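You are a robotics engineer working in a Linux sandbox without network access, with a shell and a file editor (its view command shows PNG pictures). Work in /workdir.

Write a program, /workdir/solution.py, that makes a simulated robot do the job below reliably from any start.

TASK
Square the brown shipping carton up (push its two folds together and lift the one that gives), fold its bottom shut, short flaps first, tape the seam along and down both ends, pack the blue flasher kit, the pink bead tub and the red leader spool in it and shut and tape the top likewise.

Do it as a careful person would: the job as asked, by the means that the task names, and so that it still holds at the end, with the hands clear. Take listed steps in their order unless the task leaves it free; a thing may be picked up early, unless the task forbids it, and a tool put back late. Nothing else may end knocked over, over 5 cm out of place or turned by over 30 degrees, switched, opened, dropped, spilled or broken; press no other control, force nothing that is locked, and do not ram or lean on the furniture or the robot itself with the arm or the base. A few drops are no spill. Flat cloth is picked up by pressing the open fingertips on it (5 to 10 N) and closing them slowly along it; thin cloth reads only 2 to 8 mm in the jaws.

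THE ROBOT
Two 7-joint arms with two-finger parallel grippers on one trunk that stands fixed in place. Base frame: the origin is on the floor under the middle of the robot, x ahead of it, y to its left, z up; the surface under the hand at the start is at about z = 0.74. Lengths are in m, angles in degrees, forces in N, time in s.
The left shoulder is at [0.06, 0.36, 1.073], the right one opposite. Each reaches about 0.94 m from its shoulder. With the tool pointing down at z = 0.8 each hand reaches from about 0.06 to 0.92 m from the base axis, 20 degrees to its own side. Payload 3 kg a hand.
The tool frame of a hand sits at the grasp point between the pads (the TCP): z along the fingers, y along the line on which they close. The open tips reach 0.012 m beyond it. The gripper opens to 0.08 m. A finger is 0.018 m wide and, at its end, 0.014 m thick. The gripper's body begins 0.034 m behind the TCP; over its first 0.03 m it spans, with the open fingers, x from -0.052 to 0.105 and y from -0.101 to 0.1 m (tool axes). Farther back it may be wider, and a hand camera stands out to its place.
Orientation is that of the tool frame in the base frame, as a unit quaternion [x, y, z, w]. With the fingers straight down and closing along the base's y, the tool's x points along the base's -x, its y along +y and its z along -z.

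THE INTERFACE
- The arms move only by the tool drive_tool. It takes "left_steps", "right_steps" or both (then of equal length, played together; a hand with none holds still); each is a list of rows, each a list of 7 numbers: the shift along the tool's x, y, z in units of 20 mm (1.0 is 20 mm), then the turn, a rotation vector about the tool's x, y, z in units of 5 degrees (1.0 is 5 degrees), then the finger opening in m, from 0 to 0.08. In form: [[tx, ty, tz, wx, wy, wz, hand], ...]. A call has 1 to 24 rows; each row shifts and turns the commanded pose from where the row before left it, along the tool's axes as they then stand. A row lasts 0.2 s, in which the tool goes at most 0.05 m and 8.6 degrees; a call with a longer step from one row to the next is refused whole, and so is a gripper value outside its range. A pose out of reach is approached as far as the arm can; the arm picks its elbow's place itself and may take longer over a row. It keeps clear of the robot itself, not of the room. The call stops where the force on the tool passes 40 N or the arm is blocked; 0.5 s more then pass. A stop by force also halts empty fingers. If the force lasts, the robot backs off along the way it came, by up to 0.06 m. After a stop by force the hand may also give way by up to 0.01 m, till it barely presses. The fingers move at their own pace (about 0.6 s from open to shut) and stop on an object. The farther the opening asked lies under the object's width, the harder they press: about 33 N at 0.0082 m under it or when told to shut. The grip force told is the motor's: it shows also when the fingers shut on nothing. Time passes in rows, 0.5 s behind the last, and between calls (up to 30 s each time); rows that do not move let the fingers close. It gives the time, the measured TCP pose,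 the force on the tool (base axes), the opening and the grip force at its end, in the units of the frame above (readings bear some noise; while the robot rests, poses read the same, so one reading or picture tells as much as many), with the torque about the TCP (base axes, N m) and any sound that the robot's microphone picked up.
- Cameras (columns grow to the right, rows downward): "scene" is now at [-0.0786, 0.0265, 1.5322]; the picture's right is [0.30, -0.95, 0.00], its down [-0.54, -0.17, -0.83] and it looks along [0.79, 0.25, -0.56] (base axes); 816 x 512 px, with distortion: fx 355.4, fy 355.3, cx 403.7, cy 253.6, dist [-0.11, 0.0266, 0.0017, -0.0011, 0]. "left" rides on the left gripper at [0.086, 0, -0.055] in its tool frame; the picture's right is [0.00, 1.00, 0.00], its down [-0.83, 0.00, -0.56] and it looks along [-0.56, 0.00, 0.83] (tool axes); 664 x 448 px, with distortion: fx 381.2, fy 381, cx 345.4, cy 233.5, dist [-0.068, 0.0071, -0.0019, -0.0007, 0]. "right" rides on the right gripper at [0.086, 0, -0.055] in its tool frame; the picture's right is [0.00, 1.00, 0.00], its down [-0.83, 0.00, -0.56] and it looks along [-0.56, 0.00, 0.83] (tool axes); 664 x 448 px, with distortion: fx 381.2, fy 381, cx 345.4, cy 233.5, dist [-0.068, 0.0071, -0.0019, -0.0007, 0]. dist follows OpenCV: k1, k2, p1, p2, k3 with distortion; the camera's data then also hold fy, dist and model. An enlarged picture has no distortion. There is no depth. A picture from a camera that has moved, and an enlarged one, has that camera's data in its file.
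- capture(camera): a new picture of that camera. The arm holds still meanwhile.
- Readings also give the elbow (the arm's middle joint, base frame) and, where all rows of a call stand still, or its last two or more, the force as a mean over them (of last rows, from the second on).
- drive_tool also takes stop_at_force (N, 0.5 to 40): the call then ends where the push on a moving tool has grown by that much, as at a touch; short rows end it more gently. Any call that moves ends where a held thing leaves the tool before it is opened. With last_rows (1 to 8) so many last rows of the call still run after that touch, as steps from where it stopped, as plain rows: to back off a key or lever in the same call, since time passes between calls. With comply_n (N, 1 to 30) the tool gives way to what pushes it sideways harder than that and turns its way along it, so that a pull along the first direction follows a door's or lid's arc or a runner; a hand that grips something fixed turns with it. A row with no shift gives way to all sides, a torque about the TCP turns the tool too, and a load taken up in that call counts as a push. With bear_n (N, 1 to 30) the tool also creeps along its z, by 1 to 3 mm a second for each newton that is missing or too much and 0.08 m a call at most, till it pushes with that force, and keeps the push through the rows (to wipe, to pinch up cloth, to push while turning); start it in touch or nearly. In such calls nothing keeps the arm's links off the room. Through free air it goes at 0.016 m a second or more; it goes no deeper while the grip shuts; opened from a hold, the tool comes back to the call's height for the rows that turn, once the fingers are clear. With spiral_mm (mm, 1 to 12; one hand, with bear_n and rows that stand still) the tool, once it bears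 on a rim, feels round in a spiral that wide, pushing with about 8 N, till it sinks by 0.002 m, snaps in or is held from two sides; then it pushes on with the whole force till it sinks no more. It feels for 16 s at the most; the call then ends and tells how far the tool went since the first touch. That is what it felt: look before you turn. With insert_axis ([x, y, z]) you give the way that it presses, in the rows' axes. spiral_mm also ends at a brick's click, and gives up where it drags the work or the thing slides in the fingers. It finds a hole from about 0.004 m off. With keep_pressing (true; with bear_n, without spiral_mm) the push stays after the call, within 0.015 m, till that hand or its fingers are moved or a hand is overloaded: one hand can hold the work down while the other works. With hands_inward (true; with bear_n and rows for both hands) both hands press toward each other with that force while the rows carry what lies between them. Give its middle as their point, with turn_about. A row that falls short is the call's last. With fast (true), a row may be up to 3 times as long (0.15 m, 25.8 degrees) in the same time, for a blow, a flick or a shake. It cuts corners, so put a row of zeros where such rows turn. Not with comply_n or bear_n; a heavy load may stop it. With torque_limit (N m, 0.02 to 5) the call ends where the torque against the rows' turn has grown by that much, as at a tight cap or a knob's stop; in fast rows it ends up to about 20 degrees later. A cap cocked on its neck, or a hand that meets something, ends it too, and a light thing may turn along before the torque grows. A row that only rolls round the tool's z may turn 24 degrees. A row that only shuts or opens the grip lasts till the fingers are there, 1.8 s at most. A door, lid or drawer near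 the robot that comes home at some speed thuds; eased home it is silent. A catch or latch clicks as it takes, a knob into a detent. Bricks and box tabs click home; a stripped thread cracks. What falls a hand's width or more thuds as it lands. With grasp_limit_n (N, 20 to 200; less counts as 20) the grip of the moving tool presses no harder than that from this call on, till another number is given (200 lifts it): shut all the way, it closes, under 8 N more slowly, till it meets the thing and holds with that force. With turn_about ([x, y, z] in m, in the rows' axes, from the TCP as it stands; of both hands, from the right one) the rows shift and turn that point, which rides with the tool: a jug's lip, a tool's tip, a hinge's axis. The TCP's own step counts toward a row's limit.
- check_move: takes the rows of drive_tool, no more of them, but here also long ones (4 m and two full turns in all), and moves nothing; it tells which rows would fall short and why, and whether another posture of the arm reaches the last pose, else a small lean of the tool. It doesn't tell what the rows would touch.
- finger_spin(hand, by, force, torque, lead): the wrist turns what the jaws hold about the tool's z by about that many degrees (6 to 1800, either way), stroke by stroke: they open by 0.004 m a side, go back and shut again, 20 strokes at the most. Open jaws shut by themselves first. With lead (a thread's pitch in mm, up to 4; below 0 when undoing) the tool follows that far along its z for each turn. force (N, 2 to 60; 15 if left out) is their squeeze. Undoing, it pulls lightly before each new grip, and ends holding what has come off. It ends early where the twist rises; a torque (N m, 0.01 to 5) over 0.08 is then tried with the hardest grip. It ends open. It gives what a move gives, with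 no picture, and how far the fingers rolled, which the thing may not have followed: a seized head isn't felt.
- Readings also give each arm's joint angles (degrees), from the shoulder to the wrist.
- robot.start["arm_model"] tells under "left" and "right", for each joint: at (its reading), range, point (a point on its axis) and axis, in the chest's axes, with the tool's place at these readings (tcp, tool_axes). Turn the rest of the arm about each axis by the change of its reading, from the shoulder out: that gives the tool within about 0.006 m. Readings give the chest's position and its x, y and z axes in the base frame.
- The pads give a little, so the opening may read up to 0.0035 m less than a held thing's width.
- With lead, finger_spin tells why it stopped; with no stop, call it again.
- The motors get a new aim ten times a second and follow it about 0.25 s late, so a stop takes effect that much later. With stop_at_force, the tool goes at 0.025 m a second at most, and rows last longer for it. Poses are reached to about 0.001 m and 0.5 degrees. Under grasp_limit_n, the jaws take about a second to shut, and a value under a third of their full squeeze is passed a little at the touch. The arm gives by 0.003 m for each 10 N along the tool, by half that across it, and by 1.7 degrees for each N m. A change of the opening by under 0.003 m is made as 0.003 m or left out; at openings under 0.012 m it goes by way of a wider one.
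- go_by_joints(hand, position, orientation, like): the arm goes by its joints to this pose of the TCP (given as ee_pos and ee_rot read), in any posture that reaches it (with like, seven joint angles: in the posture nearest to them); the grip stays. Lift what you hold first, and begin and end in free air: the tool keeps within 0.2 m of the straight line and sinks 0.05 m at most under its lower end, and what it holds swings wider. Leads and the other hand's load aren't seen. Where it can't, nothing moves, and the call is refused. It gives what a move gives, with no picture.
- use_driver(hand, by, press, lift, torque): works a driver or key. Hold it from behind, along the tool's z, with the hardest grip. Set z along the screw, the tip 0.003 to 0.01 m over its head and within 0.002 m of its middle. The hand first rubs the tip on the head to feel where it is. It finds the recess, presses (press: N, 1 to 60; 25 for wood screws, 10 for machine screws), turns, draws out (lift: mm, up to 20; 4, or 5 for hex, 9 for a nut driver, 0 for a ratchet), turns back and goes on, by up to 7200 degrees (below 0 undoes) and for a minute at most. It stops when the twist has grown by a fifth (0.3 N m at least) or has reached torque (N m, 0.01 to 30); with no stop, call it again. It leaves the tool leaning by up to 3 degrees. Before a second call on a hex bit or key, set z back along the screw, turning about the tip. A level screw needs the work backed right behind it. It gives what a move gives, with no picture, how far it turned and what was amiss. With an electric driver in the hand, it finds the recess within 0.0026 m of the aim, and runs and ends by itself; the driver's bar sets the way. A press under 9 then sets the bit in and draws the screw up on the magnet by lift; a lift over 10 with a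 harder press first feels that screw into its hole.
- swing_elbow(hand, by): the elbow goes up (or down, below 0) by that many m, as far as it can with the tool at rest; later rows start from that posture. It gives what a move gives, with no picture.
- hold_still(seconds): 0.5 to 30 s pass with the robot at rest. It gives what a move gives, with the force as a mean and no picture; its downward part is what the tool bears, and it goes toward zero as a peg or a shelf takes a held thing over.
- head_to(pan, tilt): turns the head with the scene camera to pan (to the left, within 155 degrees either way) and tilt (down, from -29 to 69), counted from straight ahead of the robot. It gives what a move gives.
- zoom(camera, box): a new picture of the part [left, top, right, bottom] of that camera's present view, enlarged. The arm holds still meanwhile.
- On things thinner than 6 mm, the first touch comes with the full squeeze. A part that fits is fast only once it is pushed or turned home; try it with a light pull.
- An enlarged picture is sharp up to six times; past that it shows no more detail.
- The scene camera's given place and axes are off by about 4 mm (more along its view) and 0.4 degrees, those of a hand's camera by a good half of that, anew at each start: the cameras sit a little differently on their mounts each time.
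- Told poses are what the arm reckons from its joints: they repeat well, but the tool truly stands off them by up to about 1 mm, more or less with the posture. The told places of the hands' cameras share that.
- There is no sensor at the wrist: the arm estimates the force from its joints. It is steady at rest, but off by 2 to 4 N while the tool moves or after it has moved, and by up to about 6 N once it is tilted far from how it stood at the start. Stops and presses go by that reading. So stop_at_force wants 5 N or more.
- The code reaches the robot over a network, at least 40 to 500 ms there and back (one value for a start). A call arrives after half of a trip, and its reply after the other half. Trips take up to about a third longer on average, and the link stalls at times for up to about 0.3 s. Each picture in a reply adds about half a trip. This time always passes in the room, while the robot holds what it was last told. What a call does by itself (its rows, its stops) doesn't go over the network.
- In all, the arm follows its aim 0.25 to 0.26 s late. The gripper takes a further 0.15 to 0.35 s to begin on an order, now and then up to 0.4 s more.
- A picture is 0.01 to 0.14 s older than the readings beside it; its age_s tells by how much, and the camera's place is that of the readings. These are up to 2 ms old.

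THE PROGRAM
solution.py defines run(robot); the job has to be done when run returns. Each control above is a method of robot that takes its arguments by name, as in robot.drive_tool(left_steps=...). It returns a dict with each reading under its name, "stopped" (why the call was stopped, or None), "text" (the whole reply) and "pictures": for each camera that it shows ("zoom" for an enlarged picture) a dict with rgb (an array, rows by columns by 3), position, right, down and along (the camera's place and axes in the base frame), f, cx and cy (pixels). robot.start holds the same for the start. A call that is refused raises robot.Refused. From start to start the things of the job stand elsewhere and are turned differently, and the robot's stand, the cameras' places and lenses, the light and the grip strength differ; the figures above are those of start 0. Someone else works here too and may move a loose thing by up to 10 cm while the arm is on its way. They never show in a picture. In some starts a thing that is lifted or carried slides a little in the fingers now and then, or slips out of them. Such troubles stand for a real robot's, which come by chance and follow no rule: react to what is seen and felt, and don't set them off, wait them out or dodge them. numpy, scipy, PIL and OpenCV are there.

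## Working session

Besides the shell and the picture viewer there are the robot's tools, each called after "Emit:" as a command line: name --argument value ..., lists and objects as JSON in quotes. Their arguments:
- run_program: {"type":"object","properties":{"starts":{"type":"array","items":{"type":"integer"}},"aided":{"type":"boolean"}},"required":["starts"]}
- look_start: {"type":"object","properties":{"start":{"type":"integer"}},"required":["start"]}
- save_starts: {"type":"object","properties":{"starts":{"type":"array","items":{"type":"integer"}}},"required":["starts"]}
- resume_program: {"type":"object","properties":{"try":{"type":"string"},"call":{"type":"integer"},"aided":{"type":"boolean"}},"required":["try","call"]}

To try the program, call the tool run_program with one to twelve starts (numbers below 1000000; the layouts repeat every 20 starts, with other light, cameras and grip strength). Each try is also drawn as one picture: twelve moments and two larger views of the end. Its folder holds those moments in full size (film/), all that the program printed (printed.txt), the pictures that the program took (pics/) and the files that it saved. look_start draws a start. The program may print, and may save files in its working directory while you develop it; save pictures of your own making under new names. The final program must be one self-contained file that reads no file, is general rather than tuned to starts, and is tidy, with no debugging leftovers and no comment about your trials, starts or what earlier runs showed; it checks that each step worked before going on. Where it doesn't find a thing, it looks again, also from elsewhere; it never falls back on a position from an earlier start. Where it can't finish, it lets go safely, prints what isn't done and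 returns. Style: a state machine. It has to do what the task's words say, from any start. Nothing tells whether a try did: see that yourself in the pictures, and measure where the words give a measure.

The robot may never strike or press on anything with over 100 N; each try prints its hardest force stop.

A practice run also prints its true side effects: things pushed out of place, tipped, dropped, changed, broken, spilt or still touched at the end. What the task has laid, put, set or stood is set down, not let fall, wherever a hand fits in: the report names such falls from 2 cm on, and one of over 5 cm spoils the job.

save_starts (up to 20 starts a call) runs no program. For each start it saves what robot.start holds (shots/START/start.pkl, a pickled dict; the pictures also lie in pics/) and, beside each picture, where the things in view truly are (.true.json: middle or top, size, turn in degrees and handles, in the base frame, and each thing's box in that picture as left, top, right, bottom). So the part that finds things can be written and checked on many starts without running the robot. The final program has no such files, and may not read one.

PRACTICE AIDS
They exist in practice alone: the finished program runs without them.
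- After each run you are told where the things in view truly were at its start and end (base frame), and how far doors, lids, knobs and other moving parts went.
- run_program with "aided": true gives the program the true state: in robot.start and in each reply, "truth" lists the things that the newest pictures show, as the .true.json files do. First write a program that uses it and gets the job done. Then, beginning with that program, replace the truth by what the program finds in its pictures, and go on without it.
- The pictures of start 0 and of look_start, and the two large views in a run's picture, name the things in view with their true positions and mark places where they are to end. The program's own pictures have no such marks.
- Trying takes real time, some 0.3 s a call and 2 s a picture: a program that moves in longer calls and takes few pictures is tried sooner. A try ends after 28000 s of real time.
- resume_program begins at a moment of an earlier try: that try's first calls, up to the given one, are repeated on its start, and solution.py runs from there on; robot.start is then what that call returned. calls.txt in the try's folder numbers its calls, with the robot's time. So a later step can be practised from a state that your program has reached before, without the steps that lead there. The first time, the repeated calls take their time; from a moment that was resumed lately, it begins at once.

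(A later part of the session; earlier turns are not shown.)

View /tmp/m.png

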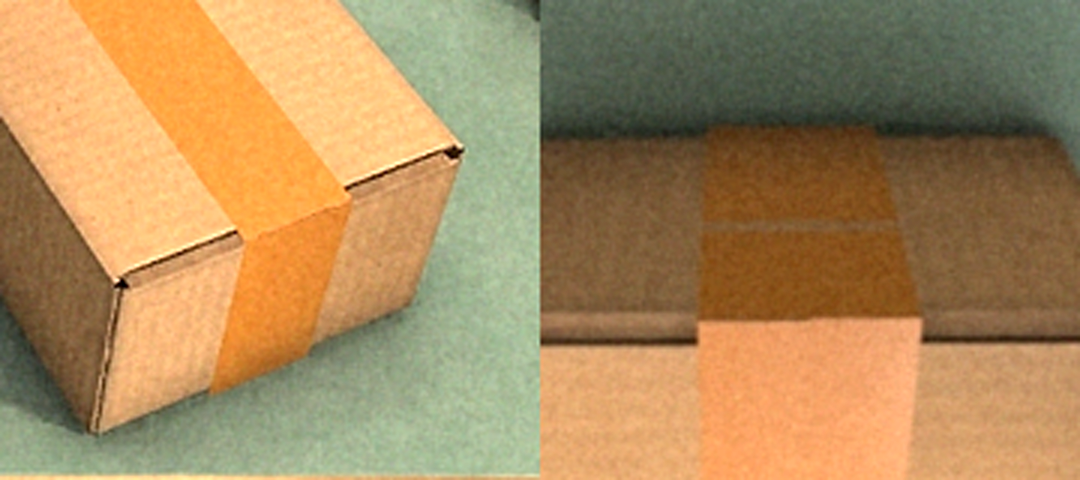

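```bash
cd /workdir; ls; cat mk.sh; wc -l src/*; cat src/a_motion.py
```

```text
dev
mk.sh
pics
runs
shots
solution.py
src
start0
#!/bin/bash
cd /workdir; cat src/a_motion.py src/c_skills.py src/x_dev.py > solution.py; echo "def job(arms):
    $1" >> solution.py; python3 -c "import ast;ast.parse(open('solution.py').read())"
  220 src/a_motion.py
  376 src/c_skills.py
  137 src/x_dev.py
  733 total
"""Erect a shipping carton, tape its bottom, pack three things in it and tape its top."""
import math
from dataclasses import dataclass, replace

import cv2
import numpy as np
from scipy.spatial.transform import Rotation as Rot

X, Y, Z = np.eye(3)
HANDS = ("left", "right")
SIDE = {"left": 1, "right": -1}
SHOULDER = {"left": np.array([0.06, 0.36, 0.0]), "right": np.array([0.06, -0.36, 0.0])}
DOWN = np.diag([-1.0, 1.0, -1.0])
TABLE = 0.74

# The carton: half sizes to the middle of the board, and to its outside.
HALF_L, HALF_W, BOARD = 0.1117, 0.0767, 0.0035
OUT_L, OUT_W = HALF_L + BOARD / 2, HALF_W + BOARD / 2
WALL, FLAP = 0.101, 0.075
HINGE = {"bottom": 0.1775, "top": 0.1048}  # height of the upper long flaps' creases, by the side that is up
SHORT_DROP = 0.004                         # the short flaps' creases lie this much lower

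# The tape gun, in its own frame (x to the nose, z along the roller).
GUN_HEIGHT = 0.029
GUN_GRIP = np.array([-0.04, -0.0175, 0.0])
GUN_ROLLER = np.array([0.1415, -0.0505, 0.0])
ROLLER_RADIUS = 0.012
TAPE_DOWN = 0.06                           # how far the tape goes down each end


class Trouble(Exception):
    """A step did not go as planned."""


# ---------------------------------------------------------------- geometry

def sin(deg):
    return math.sin(math.radians(deg))


def cos(deg):
    return math.cos(math.radians(deg))


def unit(v):
    return np.asarray(v, float) / np.linalg.norm(v)


def rot(axis, deg):
    return Rot.from_rotvec(unit(axis) * deg, degrees=True).as_matrix()


def heading(deg):
    return np.array([cos(deg), sin(deg), 0.0])


def azimuth(v):
    return math.degrees(math.atan2(v[1], v[0]))


def wrap(deg, period=360):
    return (deg + period / 2) % period - period / 2


def spot(x, y):
    return np.array([x, y, TABLE])


def tool(z, x):
    """Tool axes with the fingers along z and the camera as nearly toward x as can be."""
    z = unit(z)
    y = unit(np.cross(z, x))
    return np.column_stack([np.cross(y, z), y, z])


def leaning(toward, deg):
    """Straight down, tipped by deg toward a level direction."""
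    return -Z * cos(deg) + toward * sin(deg)


def tip_on(R, point, normal, opening=0.0):
    """TCP at which the fingertips just touch a plane, their middle over the given point of it."""
    reach = 0.009 * abs(R[:, 0] @ normal) + (opening / 2 + 0.014) * abs(R[:, 1] @ normal)
    return point + normal * reach - 0.012 * R[:, 2]


def lean_and_roll(hand, p, R):
    """A tool pose as lean from the vertical and roll, the roll within the wrist's range."""
    axis = np.cross(-Z, R[:, 2])
    size = np.linalg.norm(axis)
    lean = axis * (math.degrees(math.atan2(size, -R[2, 2])) / size if size > 1e-9 else 0)
    roll = azimuth(Rot.from_rotvec(-lean, degrees=True).as_matrix() @ R @ -X)
    middle = azimuth(p - 0.2 * R[:, 2] - SHOULDER[hand]) - 45 * SIDE[hand]
    return np.array([lean[0], lean[1], middle + wrap(roll - middle)])


def from_lean_and_roll(a):
    return Rot.from_rotvec([a[0], a[1], 0], degrees=True).as_matrix() @ rot(Z, a[2]) @ DOWN


@dataclass
class Place:
    """Where a thing is: a point on the table and a level direction u; w is square to u, away from the robot."""
    at: np.ndarray
    u: np.ndarray
    skew: float = 90.0

    @property
    def w(self):
        return np.cross(self.u, Z)

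    def __call__(self, u=0.0, w=0.0, z=0.0):
        return self.at + u * self.u + w * self.w + z * Z

    def toward(self, end, share):
        """That share of the way to another place."""
        return Place(self.at + (end.at - self.at) * share, rot(Z, wrap(azimuth(end.u) - azimuth(self.u)) * share) @ self.u)


# ---------------------------------------------------------------- arms

class Arms:
    """Moves the hands through waypoints (position, axes[, opening]) and keeps the latest readings."""

    def __init__(self, robot):
        self.robot = robot
        self.reading = robot.start
        self.sounds = []
        if "left_ee_pos" not in self.reading:
            self.call("hold_still", seconds=0.5)
        self.opening = {h: 0.0 if self.reading[h + "_grip_force"] > 5 else min(0.08, self.width(h)) for h in HANDS}
        self.resync()

    def call(self, name, **arguments):
        reply = getattr(self.robot, name)(**arguments)
        if "left_ee_pos" in reply:
            self.reading = reply
        for line in reply["text"].split("\n"):
            if line.startswith("heard:"):
                self.sounds += [s.strip() for s in line[6:].split(",")]
        return reply

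    def pose(self, hand):
        return np.array(self.reading[hand + "_ee_pos"], float), Rot.from_quat(self.reading[hand + "_ee_rot"]).as_matrix()

    def force(self, hand):
        return np.array(self.reading[hand + "_force"], float)

    def torque(self, hand):
        return np.array(self.reading[hand + "_torque"], float)

    def width(self, hand):
        return float(self.reading[hand + "_gripper_width"])

    def resync(self):
        self.aim = {h: self.pose(h) for h in HANDS}

    def wait(self, seconds):
        self.call("hold_still", seconds=seconds)

    def plan(self, paths, step, turn):
        """Rows for the hands, which pass their k-th waypoints together."""
        ends = {h: self.aim[h] for h in paths}
        rows = {h: [] for h in paths}
        for k in range(max(map(len, paths.values()))):
            legs, count = {}, 1
            for h, path in paths.items():
                p1, R1, *opening = path[min(k, len(path) - 1)]
                p0, R0 = ends[h]
                a0, a1 = lean_and_roll(h, p0, R0), lean_and_roll(h, p1, R1)
                way = Rot.from_matrix([from_lean_and_roll(a) for a in np.linspace(a0, a1, 9)])
                sweep = 8 * math.degrees((way[:-1].inv() * way[1:]).magnitude().max())
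                count = max(count, math.ceil(np.linalg.norm(p1 - p0) / step), math.ceil(sweep / turn))
                legs[h], ends[h] = (p1 - p0, a0, a1), (p1, R1)
                self.opening[h] = opening[0] if opening else self.opening[h]
            for h, (shift, a0, a1) in legs.items():
                axes = [from_lean_and_roll(a) for a in np.linspace(a0, a1, count + 1)]
                for R, S in zip(axes, axes[1:]):
                    row = [*(R.T @ shift / count / 0.02), *(Rot.from_matrix(R.T @ S).as_rotvec(degrees=True) / 5), self.opening[h]]
                    rows[h].append([float(v) for v in row])
        return rows, ends

    def go(self, left=None, right=None, step=0.04, turn=8.0, **options):
        """Drive along the paths. Tells whether a touch that was asked for ended it; any other stop is trouble."""
        paths = {h: p if isinstance(p, list) else [p] for h, p in (("left", left), ("right", right)) if p is not None}
        rows, ends = self.plan(paths, step, turn)
        for k in range(0, max(map(len, rows.values())), 24):
            reply = self.call("drive_tool", **{h + "_steps": r[k:k + 24] for h, r in rows.items()}, **options)
            if reply["stopped"] or "out of reach" in reply["text"]:
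                self.resync()
                if "as was asked" in (reply["stopped"] or ""):
                    return True
                raise Trouble(reply["stopped"] or "a pose is out of reach")
        self.aim.update(ends)
        return False

    def move(self, hand, path, **options):
        return self.go(**{hand: path}, **options)

    def both(self, pose, values, **options):
        """Both hands along pose(side, value), side being 1 for the left hand and -1 for the right."""
        return self.go(**{h: [pose(SIDE[h], v) for v in values] for h in HANDS}, **options)

    def shifted(self, hand, by):
        return self.aim[hand][0] + by, self.aim[hand][1]

    def grip(self, hand, opening, **options):
        self.move(hand, (*self.aim[hand], opening), **options)

    def go_by_joints(self, hand, p, R):
        """Go to a pose in free air and arrive with the elbow up."""
        bearing = -SIDE[hand] * azimuth(p - SHOULDER[hand])
        like = [bearing, -15, 0, 125, 0, 70, bearing + SIDE[hand] * lean_and_roll(hand, p, R)[2]]
        reply = self.call("go_by_joints", hand=hand, position=p.tolist(), orientation=Rot.from_matrix(R).as_quat().tolist(),
                          like=[float(v) for v in like])
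        self.resync()
        if reply["stopped"]:
            raise Trouble(reply["stopped"])
```

```bash
cd /workdir; cat src/c_skills.py
```

```text
# ---------------------------------------------------------------- handling the carton

def steps(start, end, size):
    """Values from just after start to end, at most size apart."""
    return np.linspace(start, end, math.ceil(abs(end - start) / size) + 1)[1:]


def raised(pose, by):
    return (pose[0] + by * Z, *pose[1:])


def open_carton(arms, flat):
    """Push the two folds together and lift the right one, then bend the walls past square so that they stay there."""
    u = flat.u

    def left_stop(place, inward, tilt=0.0, z=0.0):
        R = tool(leaning(-u, tilt), u)
        return place(0.128 - 0.018 * (1 - cos(tilt)) - inward, 0, z) - R @ [0.009, 0, 0.012], R, 0.04

    def right_push(along, z):
        R = tool(-Z, -u)
        return flat(along, 0, z) - R @ [-0.009, 0, 0.012], R, 0.04

    def squeeze(angle):
        return np.interp(angle, [8, 25], [0.011, 0.005])

    def lifting(side, angle):
        if side > 0:
            return left_stop(flat, squeeze(angle), np.clip(angle - 40, 0, 18), np.interp(angle, [25, 60], [0, 0.005]))
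        return right_push(-0.11 - 0.15 * cos(angle) + squeeze(angle), 0.153 * sin(angle) - 0.004)

    def nest(place, angle, press=0.0):
        """The open right hand over the upper right crease: one finger on the side wall, one on the top."""
        tilt = np.interp(angle, [25, 60], [14, 25])
        R = tool(leaning(u, tilt), -flat.w)
        drop = 0.04 * sin(tilt)
        finger = place(-0.112 - 0.15 * cos(angle) + drop * min(sin(tilt) / cos(tilt), cos(angle) / sin(angle)), 0,
                       0.006 + 0.15 * sin(angle) - drop)
        return finger - R @ [0, -0.02, 0.012] - press * (Z * sin(angle) - u * cos(angle)), R, 0.04

    def beside(side, z):
        return left_stop(flat, -0.009, 0, z) if side > 0 else right_push(-0.268, z + 0.001)

    arms.both(beside, [0.13])
    yield "hover"
    arms.both(beside, [0.04])
    arms.both(beside, [0.012, 0.0], step=0.008)
    arms.go(left_stop(flat, 0.011), right_push(-0.249, 0.001), step=0.003)
    yield "squeezed"
    arms.go(right=right_push(-0.249, 0.016), step=0.002)
    arms.both(lifting, [*steps(8, 25, 1.5), *steps(25, 66, 2.5)])
    yield "lifted"
    arms.go(right=[lifting(-1, a) for a in steps(66, 24, 5)])
    above = nest(flat, 21)
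    arms.go(right=[arms.shifted("right", 0.03 * Z - 0.01 * u), (above[0] + 0.07 * Z - 0.006 * u, above[1])])
    yield "rest"
    arms.go(right=[(above[0] - 0.006 * u, above[1]), above], step=0.01)
    yield "nest"
    arms.go(right=[nest(flat, a) for a in steps(21, 60, 3)])
    yield "n60"
    places = [replace(flat, at=flat(-d)) for d in steps(0, 0.1, 0.012)]
    arms.go([left_stop(p, 0.004, 18, 0.006) for p in places], [nest(p, 60) for p in places])
    yield "shifted"
    place = places[-1]
    angles = steps(60, 84, 3)
    arms.go([left_stop(place, 0, np.interp(a, [60, 80], [18, 33]), 0.006) for a in angles], [nest(place, a) for a in angles])
    yield "n84"
    arms.go(right=nest(place, 84, 0.002))
    yield "pressed"
    arms.go(left=[arms.shifted("left", 0.02 * u + 0.04 * Z), (place(0.3, 0, 0.25), tool(-Z, u))])
    yield "left gone"
    arms.go(right=[nest(place, a, np.interp(a, [120, 134], [0.002, 0.001])) for a in steps(84, 134, 3)])
    yield "n134"
    arms.wait(5)
    arms.go(right=[nest(place, a, -0.003) for a in steps(134, 90, 4)])
    arms.go(right=[arms.shifted("right", 0.01 * Z - 0.012 * u), arms.shifted("right", 0.1 * Z - 0.03 * u)])
    yield "free"


def pinch(side, middle, u, half, tilt, lean):
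    """Shut fingers on an end wall, tipped toward it by tilt; lean turns the hand about the line between the hands."""
    w, out = np.cross(u, Z), side * u
    R = tool(leaning(w, lean) * cos(tilt) - out * sin(tilt), -w * cos(lean) - Z * sin(lean))
    return tip_on(R, middle + half * out, out) + 0.014 * sin(tilt) * leaning(w, lean), R, 0.0


def carry(arms, hold, shares, apart):
    """Take the carton by its end walls and move it: hold(side, share of the way, half gap) tells the hands' poses."""
    tight = OUT_L - 0.0025
    arms.both(lambda s, _: raised(hold(s, 0, apart), 0.07), [0])
    yield "hover"
    arms.both(lambda s, _: hold(s, 0, 0.128), [0])
    arms.both(lambda s, _: hold(s, 0, tight), [0], step=0.004)
    yield "pinched"
    arms.both(lambda s, k: raised(hold(s, k, tight), min(0.002, 0.03 * k)), shares)
    yield "moved"
    arms.both(lambda s, _: hold(s, 1, tight), [0], step=0.002)
    arms.both(lambda s, _: hold(s, 1, 0.128), [0], step=0.005)
    arms.both(lambda s, _: raised(hold(s, 1, apart), 0.07), [0])


def tip_over(arms, grip, edge, end, turn, lean):
    """Tip the carton by a quarter turn over one of its lower edges, which glides to end meanwhile."""
    def hold(side, share, half):
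        place = edge.toward(end, share)
        Q = rot(Z, azimuth(place.u) - azimuth(edge.u)) @ rot(edge.u, turn * share)
        return pinch(side, place.at + Q @ (grip - edge.at), place.u, half, 65, lean - turn * share)

    yield from carry(arms, hold, steps(0, 1, 0.03), 0.16)


def slide(arms, box, end, hinge):
    """Turn and slide the carton with its upper flaps folded in."""
    def hold(side, share, half):
        place = box.toward(end, share)
        return pinch(side, place(0, 0.035, hinge - 0.012), place.u, half, *((24, 14) if side > 0 else (18, -20)))

    yield from carry(arms, hold, steps(0, 1, 0.05), 0.132)


def flap_push(R, crease, out, angle, radius, clear=0.0):
    """Shut fingers on the outside of a flap that stands at angle (inward from upright) on its crease."""
    normal = out * cos(angle) + Z * sin(angle)
    point = crease + radius * (Z * cos(angle) - out * sin(angle)) + (BOARD / 2 + clear) * normal
    return tip_on(R, point, normal), R, 0.0


def fold_short_flaps(arms, box, hinge):
    """Fold both short flaps in together, and well past level, so that they spring back less."""
    def push(side, angle, clear=0.0):
        R = tool(leaning(-side * box.u, np.interp(angle, [60, 90, 115], [45, 55, 45])), -box.w)
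        return flap_push(R, box(side * HALF_L, -0.006 * side, hinge - SHORT_DROP), side * box.u, angle,
                         np.interp(angle, [60, 90, 115], [0.06, 0.042, 0.034]), clear)

    arms.both(lambda s, _: (push(s, 0, 0.03)[0] + 0.07 * Z, *push(s, 0)[1:]), [0])
    yield "hover"
    arms.both(lambda s, _: push(s, 0, 0.012), [0])
    arms.both(push, [0, *steps(0, 60, 4)])
    yield "s60"
    arms.both(push, steps(60, 118, 4))
    yield "s118"
    arms.wait(5)
    arms.both(lambda s, a: push(s, a, 0.003), steps(118, 50, 6))
    arms.go(arms.shifted("left", 0.09 * Z + 0.05 * box.u), arms.shifted("right", 0.09 * Z - 0.05 * box.u))


def fold_long_flaps(arms, box, hinge, start):
    """The right hand turns the far long flap in by its end, which also keeps the carton in place.

    The left hand holds the short flaps down until they are under that flap, and then folds the near one.
    """
    def by_end(angle, opening=0.0, back=0.0):
        up = Z * cos(angle) - box.w * sin(angle)
        R = tool(box.u * sin(80) - up * cos(80), up)
        return box(-0.1, HALF_W, hinge) + 0.055 * up - back * R[:, 2], R, opening

    def on_short_flaps(z, w=0.003):
        R = tool(leaning(box.w, 20), box.w)
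        return box(0, w, hinge + z) - R @ [-0.009, 0, 0.012], R, 0.08

    def near(angle, clear=0.0):
        return flap_push(tool(leaning(box.w, 20), box.u), box(-0.02, -HALF_W, hinge), -box.w, angle, 0.063, clear)

    def far(angle, clear=0.0):
        return flap_push(tool(leaning(box.u, 55), box.u), box(-0.09, HALF_W, hinge), box.w, angle, 0.06, clear)

    arms.go([on_short_flaps(0.2), on_short_flaps(0.11)], [raised(by_end(start, 0.06, 0.08), 0.08), by_end(start, 0.06, 0.05)])
    yield "hover"
    arms.go(right=by_end(start, 0.06), step=0.015)
    arms.grip("right", 0.0, grasp_limit_n=25)
    arms.wait(0.7)
    yield "gripped %.4f" % arms.width("right")
    arms.go(left=on_short_flaps(0.04))
    arms.go(left=on_short_flaps(-0.0075), step=0.006)
    yield "held"
    arms.go(right=[by_end(a) for a in steps(start, 42, 4)])
    yield "a42"
    arms.go(left=on_short_flaps(0.008), step=0.005)
    arms.go(left=[on_short_flaps(0.033, -0.002), on_short_flaps(0.12, -0.05)])
    arms.go(right=[by_end(a) for a in steps(42, 60, 4)])
    yield "a60"
    arms.go(left=[raised(near(start - 10, 0.012), 0.06), near(start - 10, 0.012)])
    arms.go(left=[near(a) for a in steps(start - 10, 45, 4)])
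    yield "b45"
    arms.go(left=[*(near(a) for a in steps(45, 90, 4)), near(90, -0.004)])
    yield "b90"
    arms.go(right=[by_end(a) for a in steps(60, 42, 6)])
    arms.grip("right", 0.025)
    arms.go(right=by_end(42, 0.025, 0.04), step=0.015)
    yield "released"
    arms.go(right=[raised(by_end(42, 0.0, 0.04), 0.05), raised(far(30, 0.005), 0.02), far(30, 0.005)])
    arms.go(right=[far(a) for a in steps(30, 90, 5)])
    yield "a90"
    arms.wait(5)
    angles = steps(90, 36, 6)
    arms.go([near(a, 0.003) for a in angles], [far(a, 0.003) for a in angles])
    arms.go(arms.shifted("left", 0.1 * Z - 0.03 * box.w), arms.shifted("right", 0.1 * Z - 0.05 * box.u))


def long_flap_hand(box, side):
    """Axes and outward direction for working both long flaps at once: the left hand has the near one."""
    return tool(leaning(-side * box.u, 20), side * box.u), -side * box.w


def spread_long_flaps(arms, box, hinge):
    """Bend both long flaps outward, so that a hand fits into the carton."""
    def push(side, angle, clear=0.0):
        R, out = long_flap_hand(box, side)
        normal = -out * cos(angle) + Z * sin(angle)
        point = box(0.025 * side, 0, hinge) + out * HALF_W + 0.06 * (Z * cos(angle) + out * sin(angle))
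        return tip_on(R, point + (BOARD / 2 + clear) * normal, normal), R, 0.0

    arms.both(lambda s, _: (push(s, 0, 0.008)[0] + 0.07 * Z, *push(s, 0)[1:]), [0])
    yield "hover"
    arms.both(lambda s, _: push(s, 0, 0.008), [0])
    arms.both(push, steps(-4, 40, 4))
    yield "o40"
    arms.both(push, steps(40, 92, 4))
    yield "o92"
    arms.wait(4)
    arms.both(lambda s, a: push(s, a, 0.003), steps(92, 30, 6))
    arms.go(arms.shifted("left", 0.1 * Z), arms.shifted("right", 0.1 * Z))


def raise_long_flaps(arms, box, hinge):
    """Push the spread long flaps back by their edges, until they stay about upright."""
    def push(side, angle, clear=0.0):
        R, out = long_flap_hand(box, side)
        edge = box(0.025 * side, 0, hinge) + out * (HALF_W + FLAP * sin(angle)) + Z * FLAP * cos(angle)
        return edge + out * (0.016 + clear) - 0.014 * Z - 0.012 * R[:, 2], R, 0.0

    arms.both(lambda s, _: (push(s, 65, 0.008)[0] + 0.1 * Z, *push(s, 0)[1:]), [0])
    yield "hover"
    arms.both(lambda s, _: push(s, 65, 0.008), [0])
    arms.both(push, steps(65, 0, 4))
    yield "i30"
    arms.both(lambda s, a: push(s, a, 0.004), steps(0, 40, 6))
    arms.go(arms.shifted("left", 0.08 * Z), arms.shifted("right", 0.08 * Z))


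# ---------------------------------------------------------------- taping

def gun_axes(gun):
    return rot(Z, azimuth(gun.u))


def gun_grasp(gun, z=0.0):
    return gun(z=GUN_HEIGHT + z) + gun_axes(gun) @ GUN_GRIP, tool(-Z, -gun.u)


def take_gun(arms, gun):
    arms.go(right=(*gun_grasp(gun, 0.12), 0.055))
    yield "hover"
    arms.go(right=gun_grasp(gun))
    arms.grip("right", 0.0, grasp_limit_n=200)
    arms.wait(0.7)
    arms.go(right=gun_grasp(gun, 0.24), step=0.03)
    yield "lifted"


def put_gun_back(arms, gun):
    arms.go(right=[gun_grasp(gun, 0.24), gun_grasp(gun, 0.02)], step=0.03, turn=6)
    arms.go(right=gun_grasp(gun), step=0.005)
    arms.grip("right", 0.05)
    arms.go(right=gun_grasp(gun, 0.15))


def tape_seam(arms, box, hinge):
    """Roll the tape up one end wall, along the seam and down the other end wall, and cut it there."""
    top = hinge + BOARD / 2
    t, length = -box.u, 2 * OUT_L
    start = box(OUT_L, 0, top)
    in_hand = DOWN @ (GUN_ROLLER - GUN_GRIP)

    def gun(along, z, lean, aside=0.0):
        """The roller's middle from the seam's start; lean tips the handle back."""
        R = tool(-box.w, Z * cos(lean) - t * sin(lean))
        return start + along * t + z * Z + aside * box.w - R @ in_hand, R, 0.0

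    def roller():
        p, R = arms.pose("right")
        return np.array([t, box.w, Z]) @ (p + R @ in_hand - start)

    def feel(pose, depth):
        """Step toward a wall until the wrist feels it; tells the depth at which the roller met it."""
        arms.go(right=pose(depth), step=0.006)
        free = arms.torque("right") @ box.w
        for depth in steps(depth, 0.015, 0.0015):
            arms.go(right=pose(depth))
            log('   feel %.4f %.2f' % (depth, arms.torque("right") @ box.w - free))
            if abs(arms.torque("right") @ box.w - free) > 0.35:
                return depth - 0.002
        raise Trouble("the roller does not reach the wall")

    def on_both_flaps(z, opening):
        return box(-0.03, 0, top + 0.012 + z), tool(-Z, t), opening

    def on_near_flap(z):
        R = tool(leaning(box.w, 28), -box.w)
        return box(0, -0.06, top + z) - R @ [0.009, 0, 0.012], R, 0.0

    arms.go(left=[on_both_flaps(0.2, 0.06), on_both_flaps(0.11, 0.06)])
    yield "hover"
    arms.go(left=on_both_flaps(0.06, 0.06))
    arms.go(left=on_both_flaps(0.02, 0.06), step=0.008)
    arms.go(left=[on_both_flaps(0.008, 0.035), on_both_flaps(-0.012, 0.035)], step=0.003)
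    yield "held"
    arms.go(right=[gun(0.01, 0.25 - top, 0, 0.17), gun(-0.045, 0.03, 6, 0.03), gun(-0.035, -TAPE_DOWN, 6)], step=0.03, turn=6)
    wall = feel(lambda d: gun(d - ROLLER_RADIUS, -TAPE_DOWN, 6), -0.009)
    yield "wall %.4f %s %s" % (wall, roller(), arms.sounds)
    arms.go(right=gun(wall - 0.0075, -0.004, 6), step=0.004)
    yield "up %s %s" % (roller(), arms.sounds)
    arms.go(right=[gun(wall - 0.012, 0.003, 6), gun(wall - 0.01, 0.012, 6), gun(wall - 0.002, 0.017, 6), gun(wall + 0.009, 0.017, 4)],
            step=0.005)
    level, free = 0.017, arms.force("right")[2]
    while arms.force("right")[2] - free < 5:
        level -= 0.002
        if level < 0:
            raise Trouble("the roller does not reach the flaps")
        arms.go(right=gun(wall + 0.009, level, 4))
    arms.go(right=gun(0.03, level, 0), step=0.005)
    yield "top %.4f %s %s" % (level, roller(), arms.sounds)
    p, R = arms.aim["left"]
    arms.go(left=[(p + 0.045 * Z, R), (p + 0.06 * Z - 0.09 * box.w, R), on_near_flap(0.04), on_near_flap(0.008)])
    arms.go(left=on_near_flap(-0.006), step=0.003)
    yield "side"
    arms.go(right=[gun(0.12, level, -10), gun(length - 0.03, level - 0.001, -45), gun(length - 0.005, level - 0.001, -62)], step=0.007, turn=4)
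    yield "end %s %s" % (roller(), arms.sounds)
    arms.go(right=[gun(length + 0.004, 0.014, -62), gun(length + 0.019, 0.004, -62)], step=0.005)
    wall = length + ROLLER_RADIUS - feel(lambda d: gun(length + ROLLER_RADIUS - d, -0.01, -62), -0.008)
    yield "wall %.4f %s %s" % (wall - length - ROLLER_RADIUS, roller(), arms.sounds)
    arms.go(right=[gun(wall - 0.0045, -0.005, -62), gun(wall - 0.0045, -TAPE_DOWN, -62)], step=0.004)
    yield "down %s %s" % (roller(), arms.sounds)
    arms.sounds.clear()
    for lean in (-46, -42, -38, -34):
        arms.go(right=gun(wall - 0.004, -TAPE_DOWN, lean), turn=3)
        yield "cut %d %s" % (lean, arms.sounds)
        if "snap" in arms.sounds:
            break
    arms.sounds.clear()
    arms.go(right=gun(length + 0.045, -0.04, -35), step=0.01)
    arms.go(on_near_flap(0.14), gun(length + 0.03, 0.05, -20, 0.05), step=0.03, turn=6)


# ---------------------------------------------------------------- packing

PACK_TILT = 25


def item_grasp(at, height, toward, offset, z=0.0):
    """The left hand on a thing, tipped toward its camera's side so that the camera clears the carton's rim."""
    R = tool(leaning(toward, PACK_TILT), toward)
    return at + offset * toward + (height - 0.017 + z) * Z - 0.012 * R[:, 2], R


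def pack_item(arms, box, at, toward, height, size, offset, slot, base):
    arms.go(left=(*item_grasp(at, height, toward, offset, 0.24), 0.08))
    arms.go(left=item_grasp(at, height, toward, offset, 0.09))
    yield "hover"
    arms.go(left=item_grasp(at, height, toward, offset), step=0.025)
    arms.grip("left", 0.0, grasp_limit_n=20)
    arms.wait(0.7)
    yield "gripped %.4f" % arms.width("left")
    arms.go(left=item_grasp(at, height, toward, offset, 0.24), step=0.03)
    side = box.w if slot > 0 else -box.w
    inside = lambda z: item_grasp(box(0, slot, base), height, side, offset, z)
    arms.go(left=[inside(0.24 - base), inside(0.18 - base)], step=0.03)
    yield "over"
    arms.go(left=inside(0.07), step=0.015)
    yield "in"
    touched = arms.go(left=inside(-0.002), step=0.005, stop_at_force=7)
    yield "down %s %s" % (touched, arms.pose("left")[0] - inside(0)[0])
    arms.grip("left", min(0.08, size + 0.016))
    arms.go(left=inside(0.24 - base), step=0.02)
```

```bash
cd /workdir; cat src/x_dev.py; ls dev; cat dev/fake.py
```

```text
# ---------------------------------------------------------------- development only
import pickle, json
np.set_printoptions(precision=4, suppress=True, linewidth=200)
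CARTON = 'brown shipping carton'


class DevArms(Arms):
    def __init__(self, robot):
        self.n = 0; self.truth = {t['name']: t for t in robot.start.get('truth', [])}; self.fresh = set(self.truth)
        super().__init__(robot)

    def call(self, name, **kw):
        k = len(getattr(self, 'sounds', []))
        r = super().call(name, **kw)
        self.n += 1
        if r.get('truth'):
            self.fresh = {t['name'] for t in r['truth']}
            self.truth.update({t['name']: t for t in r['truth']})
        odd = [s for s in self.sounds[k:] if s not in ('rip', 'snap')]
        if odd: log('  heard', self.n, odd)
        if r.get('stopped') or 'out of reach' in r['text']:
            log('  stop', self.n, r.get('stopped'), [l for l in r['text'].split('\n') if 'out of reach' in l], self.force('left'), self.force('right'), self.pose('left')[0], self.pose('right')[0])
        return r

    def brief(self):
        s = []
        for n in sorted(self.fresh):
            t = self.truth[n]
            if 'now' in t and (abs(t['now']) > 2.5) and n[22:] not in ('back wall', 'right wall'):
                s.append(''.join(w[0] for w in n.split()[3:]) + '=%.0f' % t['now'])
            elif n == CARTON:
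                s.append('C%s y%.0f t%.0f' % (t['centre'], t['yaw'], t['tilt']))
        return ' '.join(s)


LOG = open('log.txt', 'w')


def log(*a, loud=False):
    print(*a, file=LOG, flush=True)
    if loud: print(*a)


def play(arms, name, gen):
    log('--', name, 'from call', arms.n, 't', arms.reading['t'])
    for tag in gen or ():
        tag = tag.replace("'rip'", 'r').replace('r, ', 'r')
        log(f'[{arms.n}] {tag}: L{arms.force("left").round(0)} R{arms.force("right").round(0)}', 'E%.2f,%.2f' % (arms.reading['left_elbow'][1], arms.reading['right_elbow'][1]), arms.brief())


def look(arms, mid, tag):
    x = max(mid[0], 0.45)
    arms.go(**{h: (*arms.shifted(h, max(0, 1.06 - arms.aim[h][0][2]) * Z), 0.08) for h in HANDS})
    for h, s in SIDE.items(): arms.go_by_joints(h, np.array([x, mid[1] + 0.29 * s, 1.15]), tool(leaning(-s * Y, 10), s * Y))
    pics, seen = {}, set()
    for cam in ('left', 'right', 'scene'):
        r = arms.call('capture', camera=cam) if cam != 'scene' else arms.call('zoom', camera='scene', box=[222, 110, 594, 343])
        pics[cam] = next(iter(r['pictures'].values())); seen |= arms.fresh
    arms.fresh = seen
    pickle.dump((tag, pics, {n: arms.truth[n] for n in seen}), open('look_%03d_%s.pkl' % (arms.n, tag), 'wb'))
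    log(f'[{arms.n}] look {tag}', arms.brief())


def true_carton(arms, lying=False, near=Y):
    T = {n[22:]: t for n, t in arms.truth.items() if n.startswith(CARTON) and n in arms.fresh}
    c = lambda n: np.array(T[n]['centre'])
    skew = T['left wall']['now'] if 'left wall' in T else T['right wall']['now']
    u = -heading(T['']['yaw']) if lying else unit((c('left wall') - c('right wall')) * [1, 1, 0])
    if u @ near < 0: u = -u
    at = c('') if lying else (c('left wall') + c('right wall')) / 2
    return Place(spot(*at[:2]), u, skew)


def true_thing(arms, name):
    t = arms.truth[name]
    return Place(spot(*t['centre'][:2]), heading(t['yaw']))


ITEMS = {'blue flasher kit': (0.03, 0.05), 'pink bead tub': (0.034, 0.052), 'red leader spool': (0.032, 0.056)}


def pipeline(arms, first, last, edge=None, cy=None):
    todo = lambda k: first <= k <= last
    G = 'red tape gun'
    if todo(0):
        arms.call('head_to', pan=0, tilt=50)
        look(arms, spot(0.5, -0.05), 'flat')
        flat = true_carton(arms, True)
        edge = min((0.245, 0.295, 0.345, 0.395), key=lambda e: abs(e + 0.23 - np.mean([arms.truth[n]['centre'][0] for n in (G, 'pink bead tub', 'blue flasher kit', 'red leader spool')]) + 0.005))
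        cy = arms.truth[G]['centre'][1] + 0.27
        log('edge', edge, 'cy', cy)
        play(arms, 'open', open_carton(arms, flat))
    work = Place(spot(max(edge + 0.12, 0.45), cy), Y)
    tx = max(edge + 0.14, 0.40); tape = Place(spot(tx, cy + 0.01), heading(np.interp(tx, [0.385, 0.45, 0.535], [63, 48, 28])))
    def see(tag, **kw):
        look(arms, work.at, tag); return true_carton(arms, **kw)
    if todo(1):
        b = see('lying', lying=True)
        play(arms, 'stand', tip_over(arms, b(-0.135 * cos(b.skew) / sin(b.skew), -0.035, 0.135), replace(b, at=b(0, 0.1255)), replace(work, at=work(0, -OUT_W)), 90, 10))
    def shut(k, up, start):
        H = HINGE[up]
        if todo(k): play(arms, 'short', fold_short_flaps(arms, see(up + '_open'), H))
        if todo(k + 1) and start: play(arms, 'raise', raise_long_flaps(arms, see('top_short_spread'), H))
        if todo(k + 1): play(arms, 'long', fold_long_flaps(arms, see(up + '_short'), H, start))
        if todo(k + 2): play(arms, 'slide', slide(arms, see(up + '_long'), tape, H))
        if todo(k + 4):
            b = see(up + '_roof'); gun = true_thing(arms, G)
            play(arms, 'gun', take_gun(arms, gun)); play(arms, 'tape', tape_seam(arms, b, H)); play(arms, 'back', put_gun_back(arms, gun))
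    shut(2, 'bottom', 0)
    if todo(7):
        play(arms, 'slide', slide(arms, see('bottom_taped'), work, HINGE['bottom']))
    xb = max(edge + 0.05, 0.40)
    if todo(8):
        b = see('bottom_back')
        play(arms, 'lay', tip_over(arms, b(0, 0.055, 0.16), replace(b, at=b(0, -OUT_W)), Place(spot(xb + 0.179, cy), Y), -90, -78))
    if todo(9):
        b = see('lying_shut', lying=True)
        play(arms, 'upright', tip_over(arms, b(0, 0.033, 0.135), replace(b, at=b(0, -0.0533)), replace(work, at=work(0, OUT_W)), -90, -70))
    if todo(10): play(arms, 'spread', spread_long_flaps(arms, see('top_empty'), HINGE['top']))
    for k, (name, slot, base, offset) in enumerate((('blue flasher kit', -0.002, 0.004, 0.014), ('pink bead tub', -0.03, 0.034, 0), ('red leader spool', 0.03, 0.034, 0))):
        if todo(11 + k):
            b = see('top_pack%d' % k); it = true_thing(arms, name)
            toward = -X if k else it.u * np.sign(it.u @ heading(200))
            play(arms, name, pack_item(arms, b, it.at, toward, *ITEMS[name], offset, slot, base))
    shut(15, 'top', -14)
    look(arms, work.at, 'end')


def run(robot):
    arms = DevArms(robot)
    try:
        job(arms)
    except Trouble as e:
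        log('TROUBLE', e, arms.n, arms.reading['left_joint angles'], arms.reading['right_joint angles'], arms.brief(), loud=True)
        arms.call('capture', camera='scene')


base.py
c1.py
c2.py
c3.py
c4.py
c5.py
c6.py
cam.py
col.py
e1.py
e2.py
e3.py
edge.py
fake.py
k2.py
k3.py
k4.py
k5.py
kin.py
lay.py
meas.py
mont.py
s1.py
sq.py
import sys; sys.path.insert(0,'/workdir/dev')
import numpy as np, math
from scipy.spatial.transform import Rotation as Rot
from kin import LA,RA
ARM={'left':LA,'right':RA}
class Fake:
    W=0.3; centre=0.0
    def __init__(s,ql,qr):
        s.q={'left':np.array(ql,float),'right':np.array(qr,float)}; s.aim={h:ARM[h].fk(s.q[h])[:2] for h in ARM}
        s.open={'left':0.08,'right':0.08}; s.trace=[]; s.t=0; s.start=s.reply()
    def reply(s,text=''):
        r={'stopped':None,'text':text,'t':s.t}
        for h in ARM:
            p,R,P,_=ARM[h].fk(s.q[h])
            r.update({h+'_ee_pos':p,h+'_ee_rot':Rot.from_matrix(R).as_quat(),h+'_force':np.zeros(3),h+'_torque':np.zeros(3),h+'_gripper_width':s.open[h],h+'_grip_force':0,h+'_joint angles':list(s.q[h].round(1)),h+'_elbow':P[3]})
        return r
    def step(s,h,p,R):
        A=ARM[h]; q=s.q[h]
        for k in range(5):
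            x,Rx,P,ax=A.fk(q)
            e=np.r_[p-x,s.W*Rot.from_matrix(R@Rx.T).as_rotvec()]
            if np.abs(e).max()<2e-4: break
            J=np.vstack([np.cross(ax,x-P).T,s.W*ax.T])
            for _ in range(2):
                d=J.T@np.linalg.solve(J@J.T+1e-4*np.eye(6),e)
                n=np.abs(d).max()
                if n>0.3:d*=0.3/n
                over=(q+np.degrees(d)<A.rng[:,0])|(q+np.degrees(d)>A.rng[:,1])
                if not over.any(): break
                J=J*~over
            q=np.clip(q+np.degrees(d),A.rng[:,0],A.rng[:,1])
        s.q[h]=q; x,Rx,P,_=A.fk(q)
        return np.linalg.norm(p-x)+0.1*Rot.from_matrix(R@Rx.T).magnitude()
    def drive_tool(s,left_steps=None,right_steps=None,**kw):
        rows={h:r for h,r in (('left',left_steps),('right',right_steps)) if r}; bad=''
        for k in range(len(next(iter(rows.values())))):
            for h,r in rows.items():
                p,R=s.aim[h]; r=np.array(r[k]); assert np.linalg.norm(r[:3])<=2.5 and np.linalg.norm(r[3:6])<=1.72,r
                s.aim[h]=(p+R@r[:3]*0.02,R@Rot.from_rotvec(r[3:6]*5,degrees=True).as_matrix()); s.open[h]=r[6]
                if s.step(h,*s.aim[h])>0.003: bad=h+' out of reach'
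            s.trace.append({h:(s.q[h].copy(),s.open[h]) for h in ARM}); s.t+=0.2
        s.t+=0.7
        return s.reply(bad)
    def go_by_joints(s,hand,position,orientation,like):
        R=Rot.from_quat(orientation).as_matrix(); q0=s.q[hand]; s.q[hand]=np.array(like,float)
        for _ in range(5): s.step(hand,np.array(position),R)
        q1=s.q[hand]; s.aim[hand]=(np.array(position),R)
        for k in np.linspace(0,1,8):
            s.q[hand]=q0+(q1-q0)*k; s.trace.append({h:(s.q[h].copy(),s.open[h]) for h in ARM})
        s.t+=3
        return s.reply()
    def hold_still(s,seconds): s.t+=seconds; return s.reply()
if __name__=='__main__':
    np.set_printoptions(precision=1,suppress=True)
    exec(open('/workdir/src/a_motion.py').read()); exec(open('/workdir/src/c_skills.py').read())
    f=Fake([-11.7,-15.5,29.8,122.6,18.5,68.6,-79.0],[-11.3,-16.9,-0.5,125.1,9.9,73.9,-104.7]); a=Arms(f)
    gun=Place(spot(0.625,-0.405),heading(7))
    list(take_gun(a,gun))
    for t in tape_seam(a,Place(spot(0.542,-0.129),heading(23)),0.1775): print(t[:5],f.q['left'],f.q['right'])
    put_gun_back(a,gun); print(f.q,'\n true [-34.3, 23.3, 79.8, 120.7, -20.2, 30.6, -12.6] [-20.9, 10.4, 13.6, 130.7, -3.7, 39.2, -11.7]')
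    f=Fake([-27.9,14.4,72.1,121.4,-3.0,28.9,-24.4],[-20.9, 10.4, 13.6, 130.7, -3.7, 39.2, -11.7]); a=Arms(f)
    a.both(lambda s, _: (np.array([0.515, -0.134 + 0.29 * s, 1.15]), tool(leaning(-s * Y, 10), s * Y), 0.08), [0])
    for t in f.trace[::2]: print(t['left'][0],t['right'][0],LA.fk(t['left'][0])[2][3]*100)
    print('true row 10 [-82.2, 24.8, 116.8, 124.6, -14.3, 56.1, -42.2] [-22.3, -11.5, 11.6, 129.5, 10.4, 63.2, -81.3]',LA.fk([-82.2, 24.8, 116.8, 124.6, -14.3, 56.1, -42.2])[2][3]*100)
```

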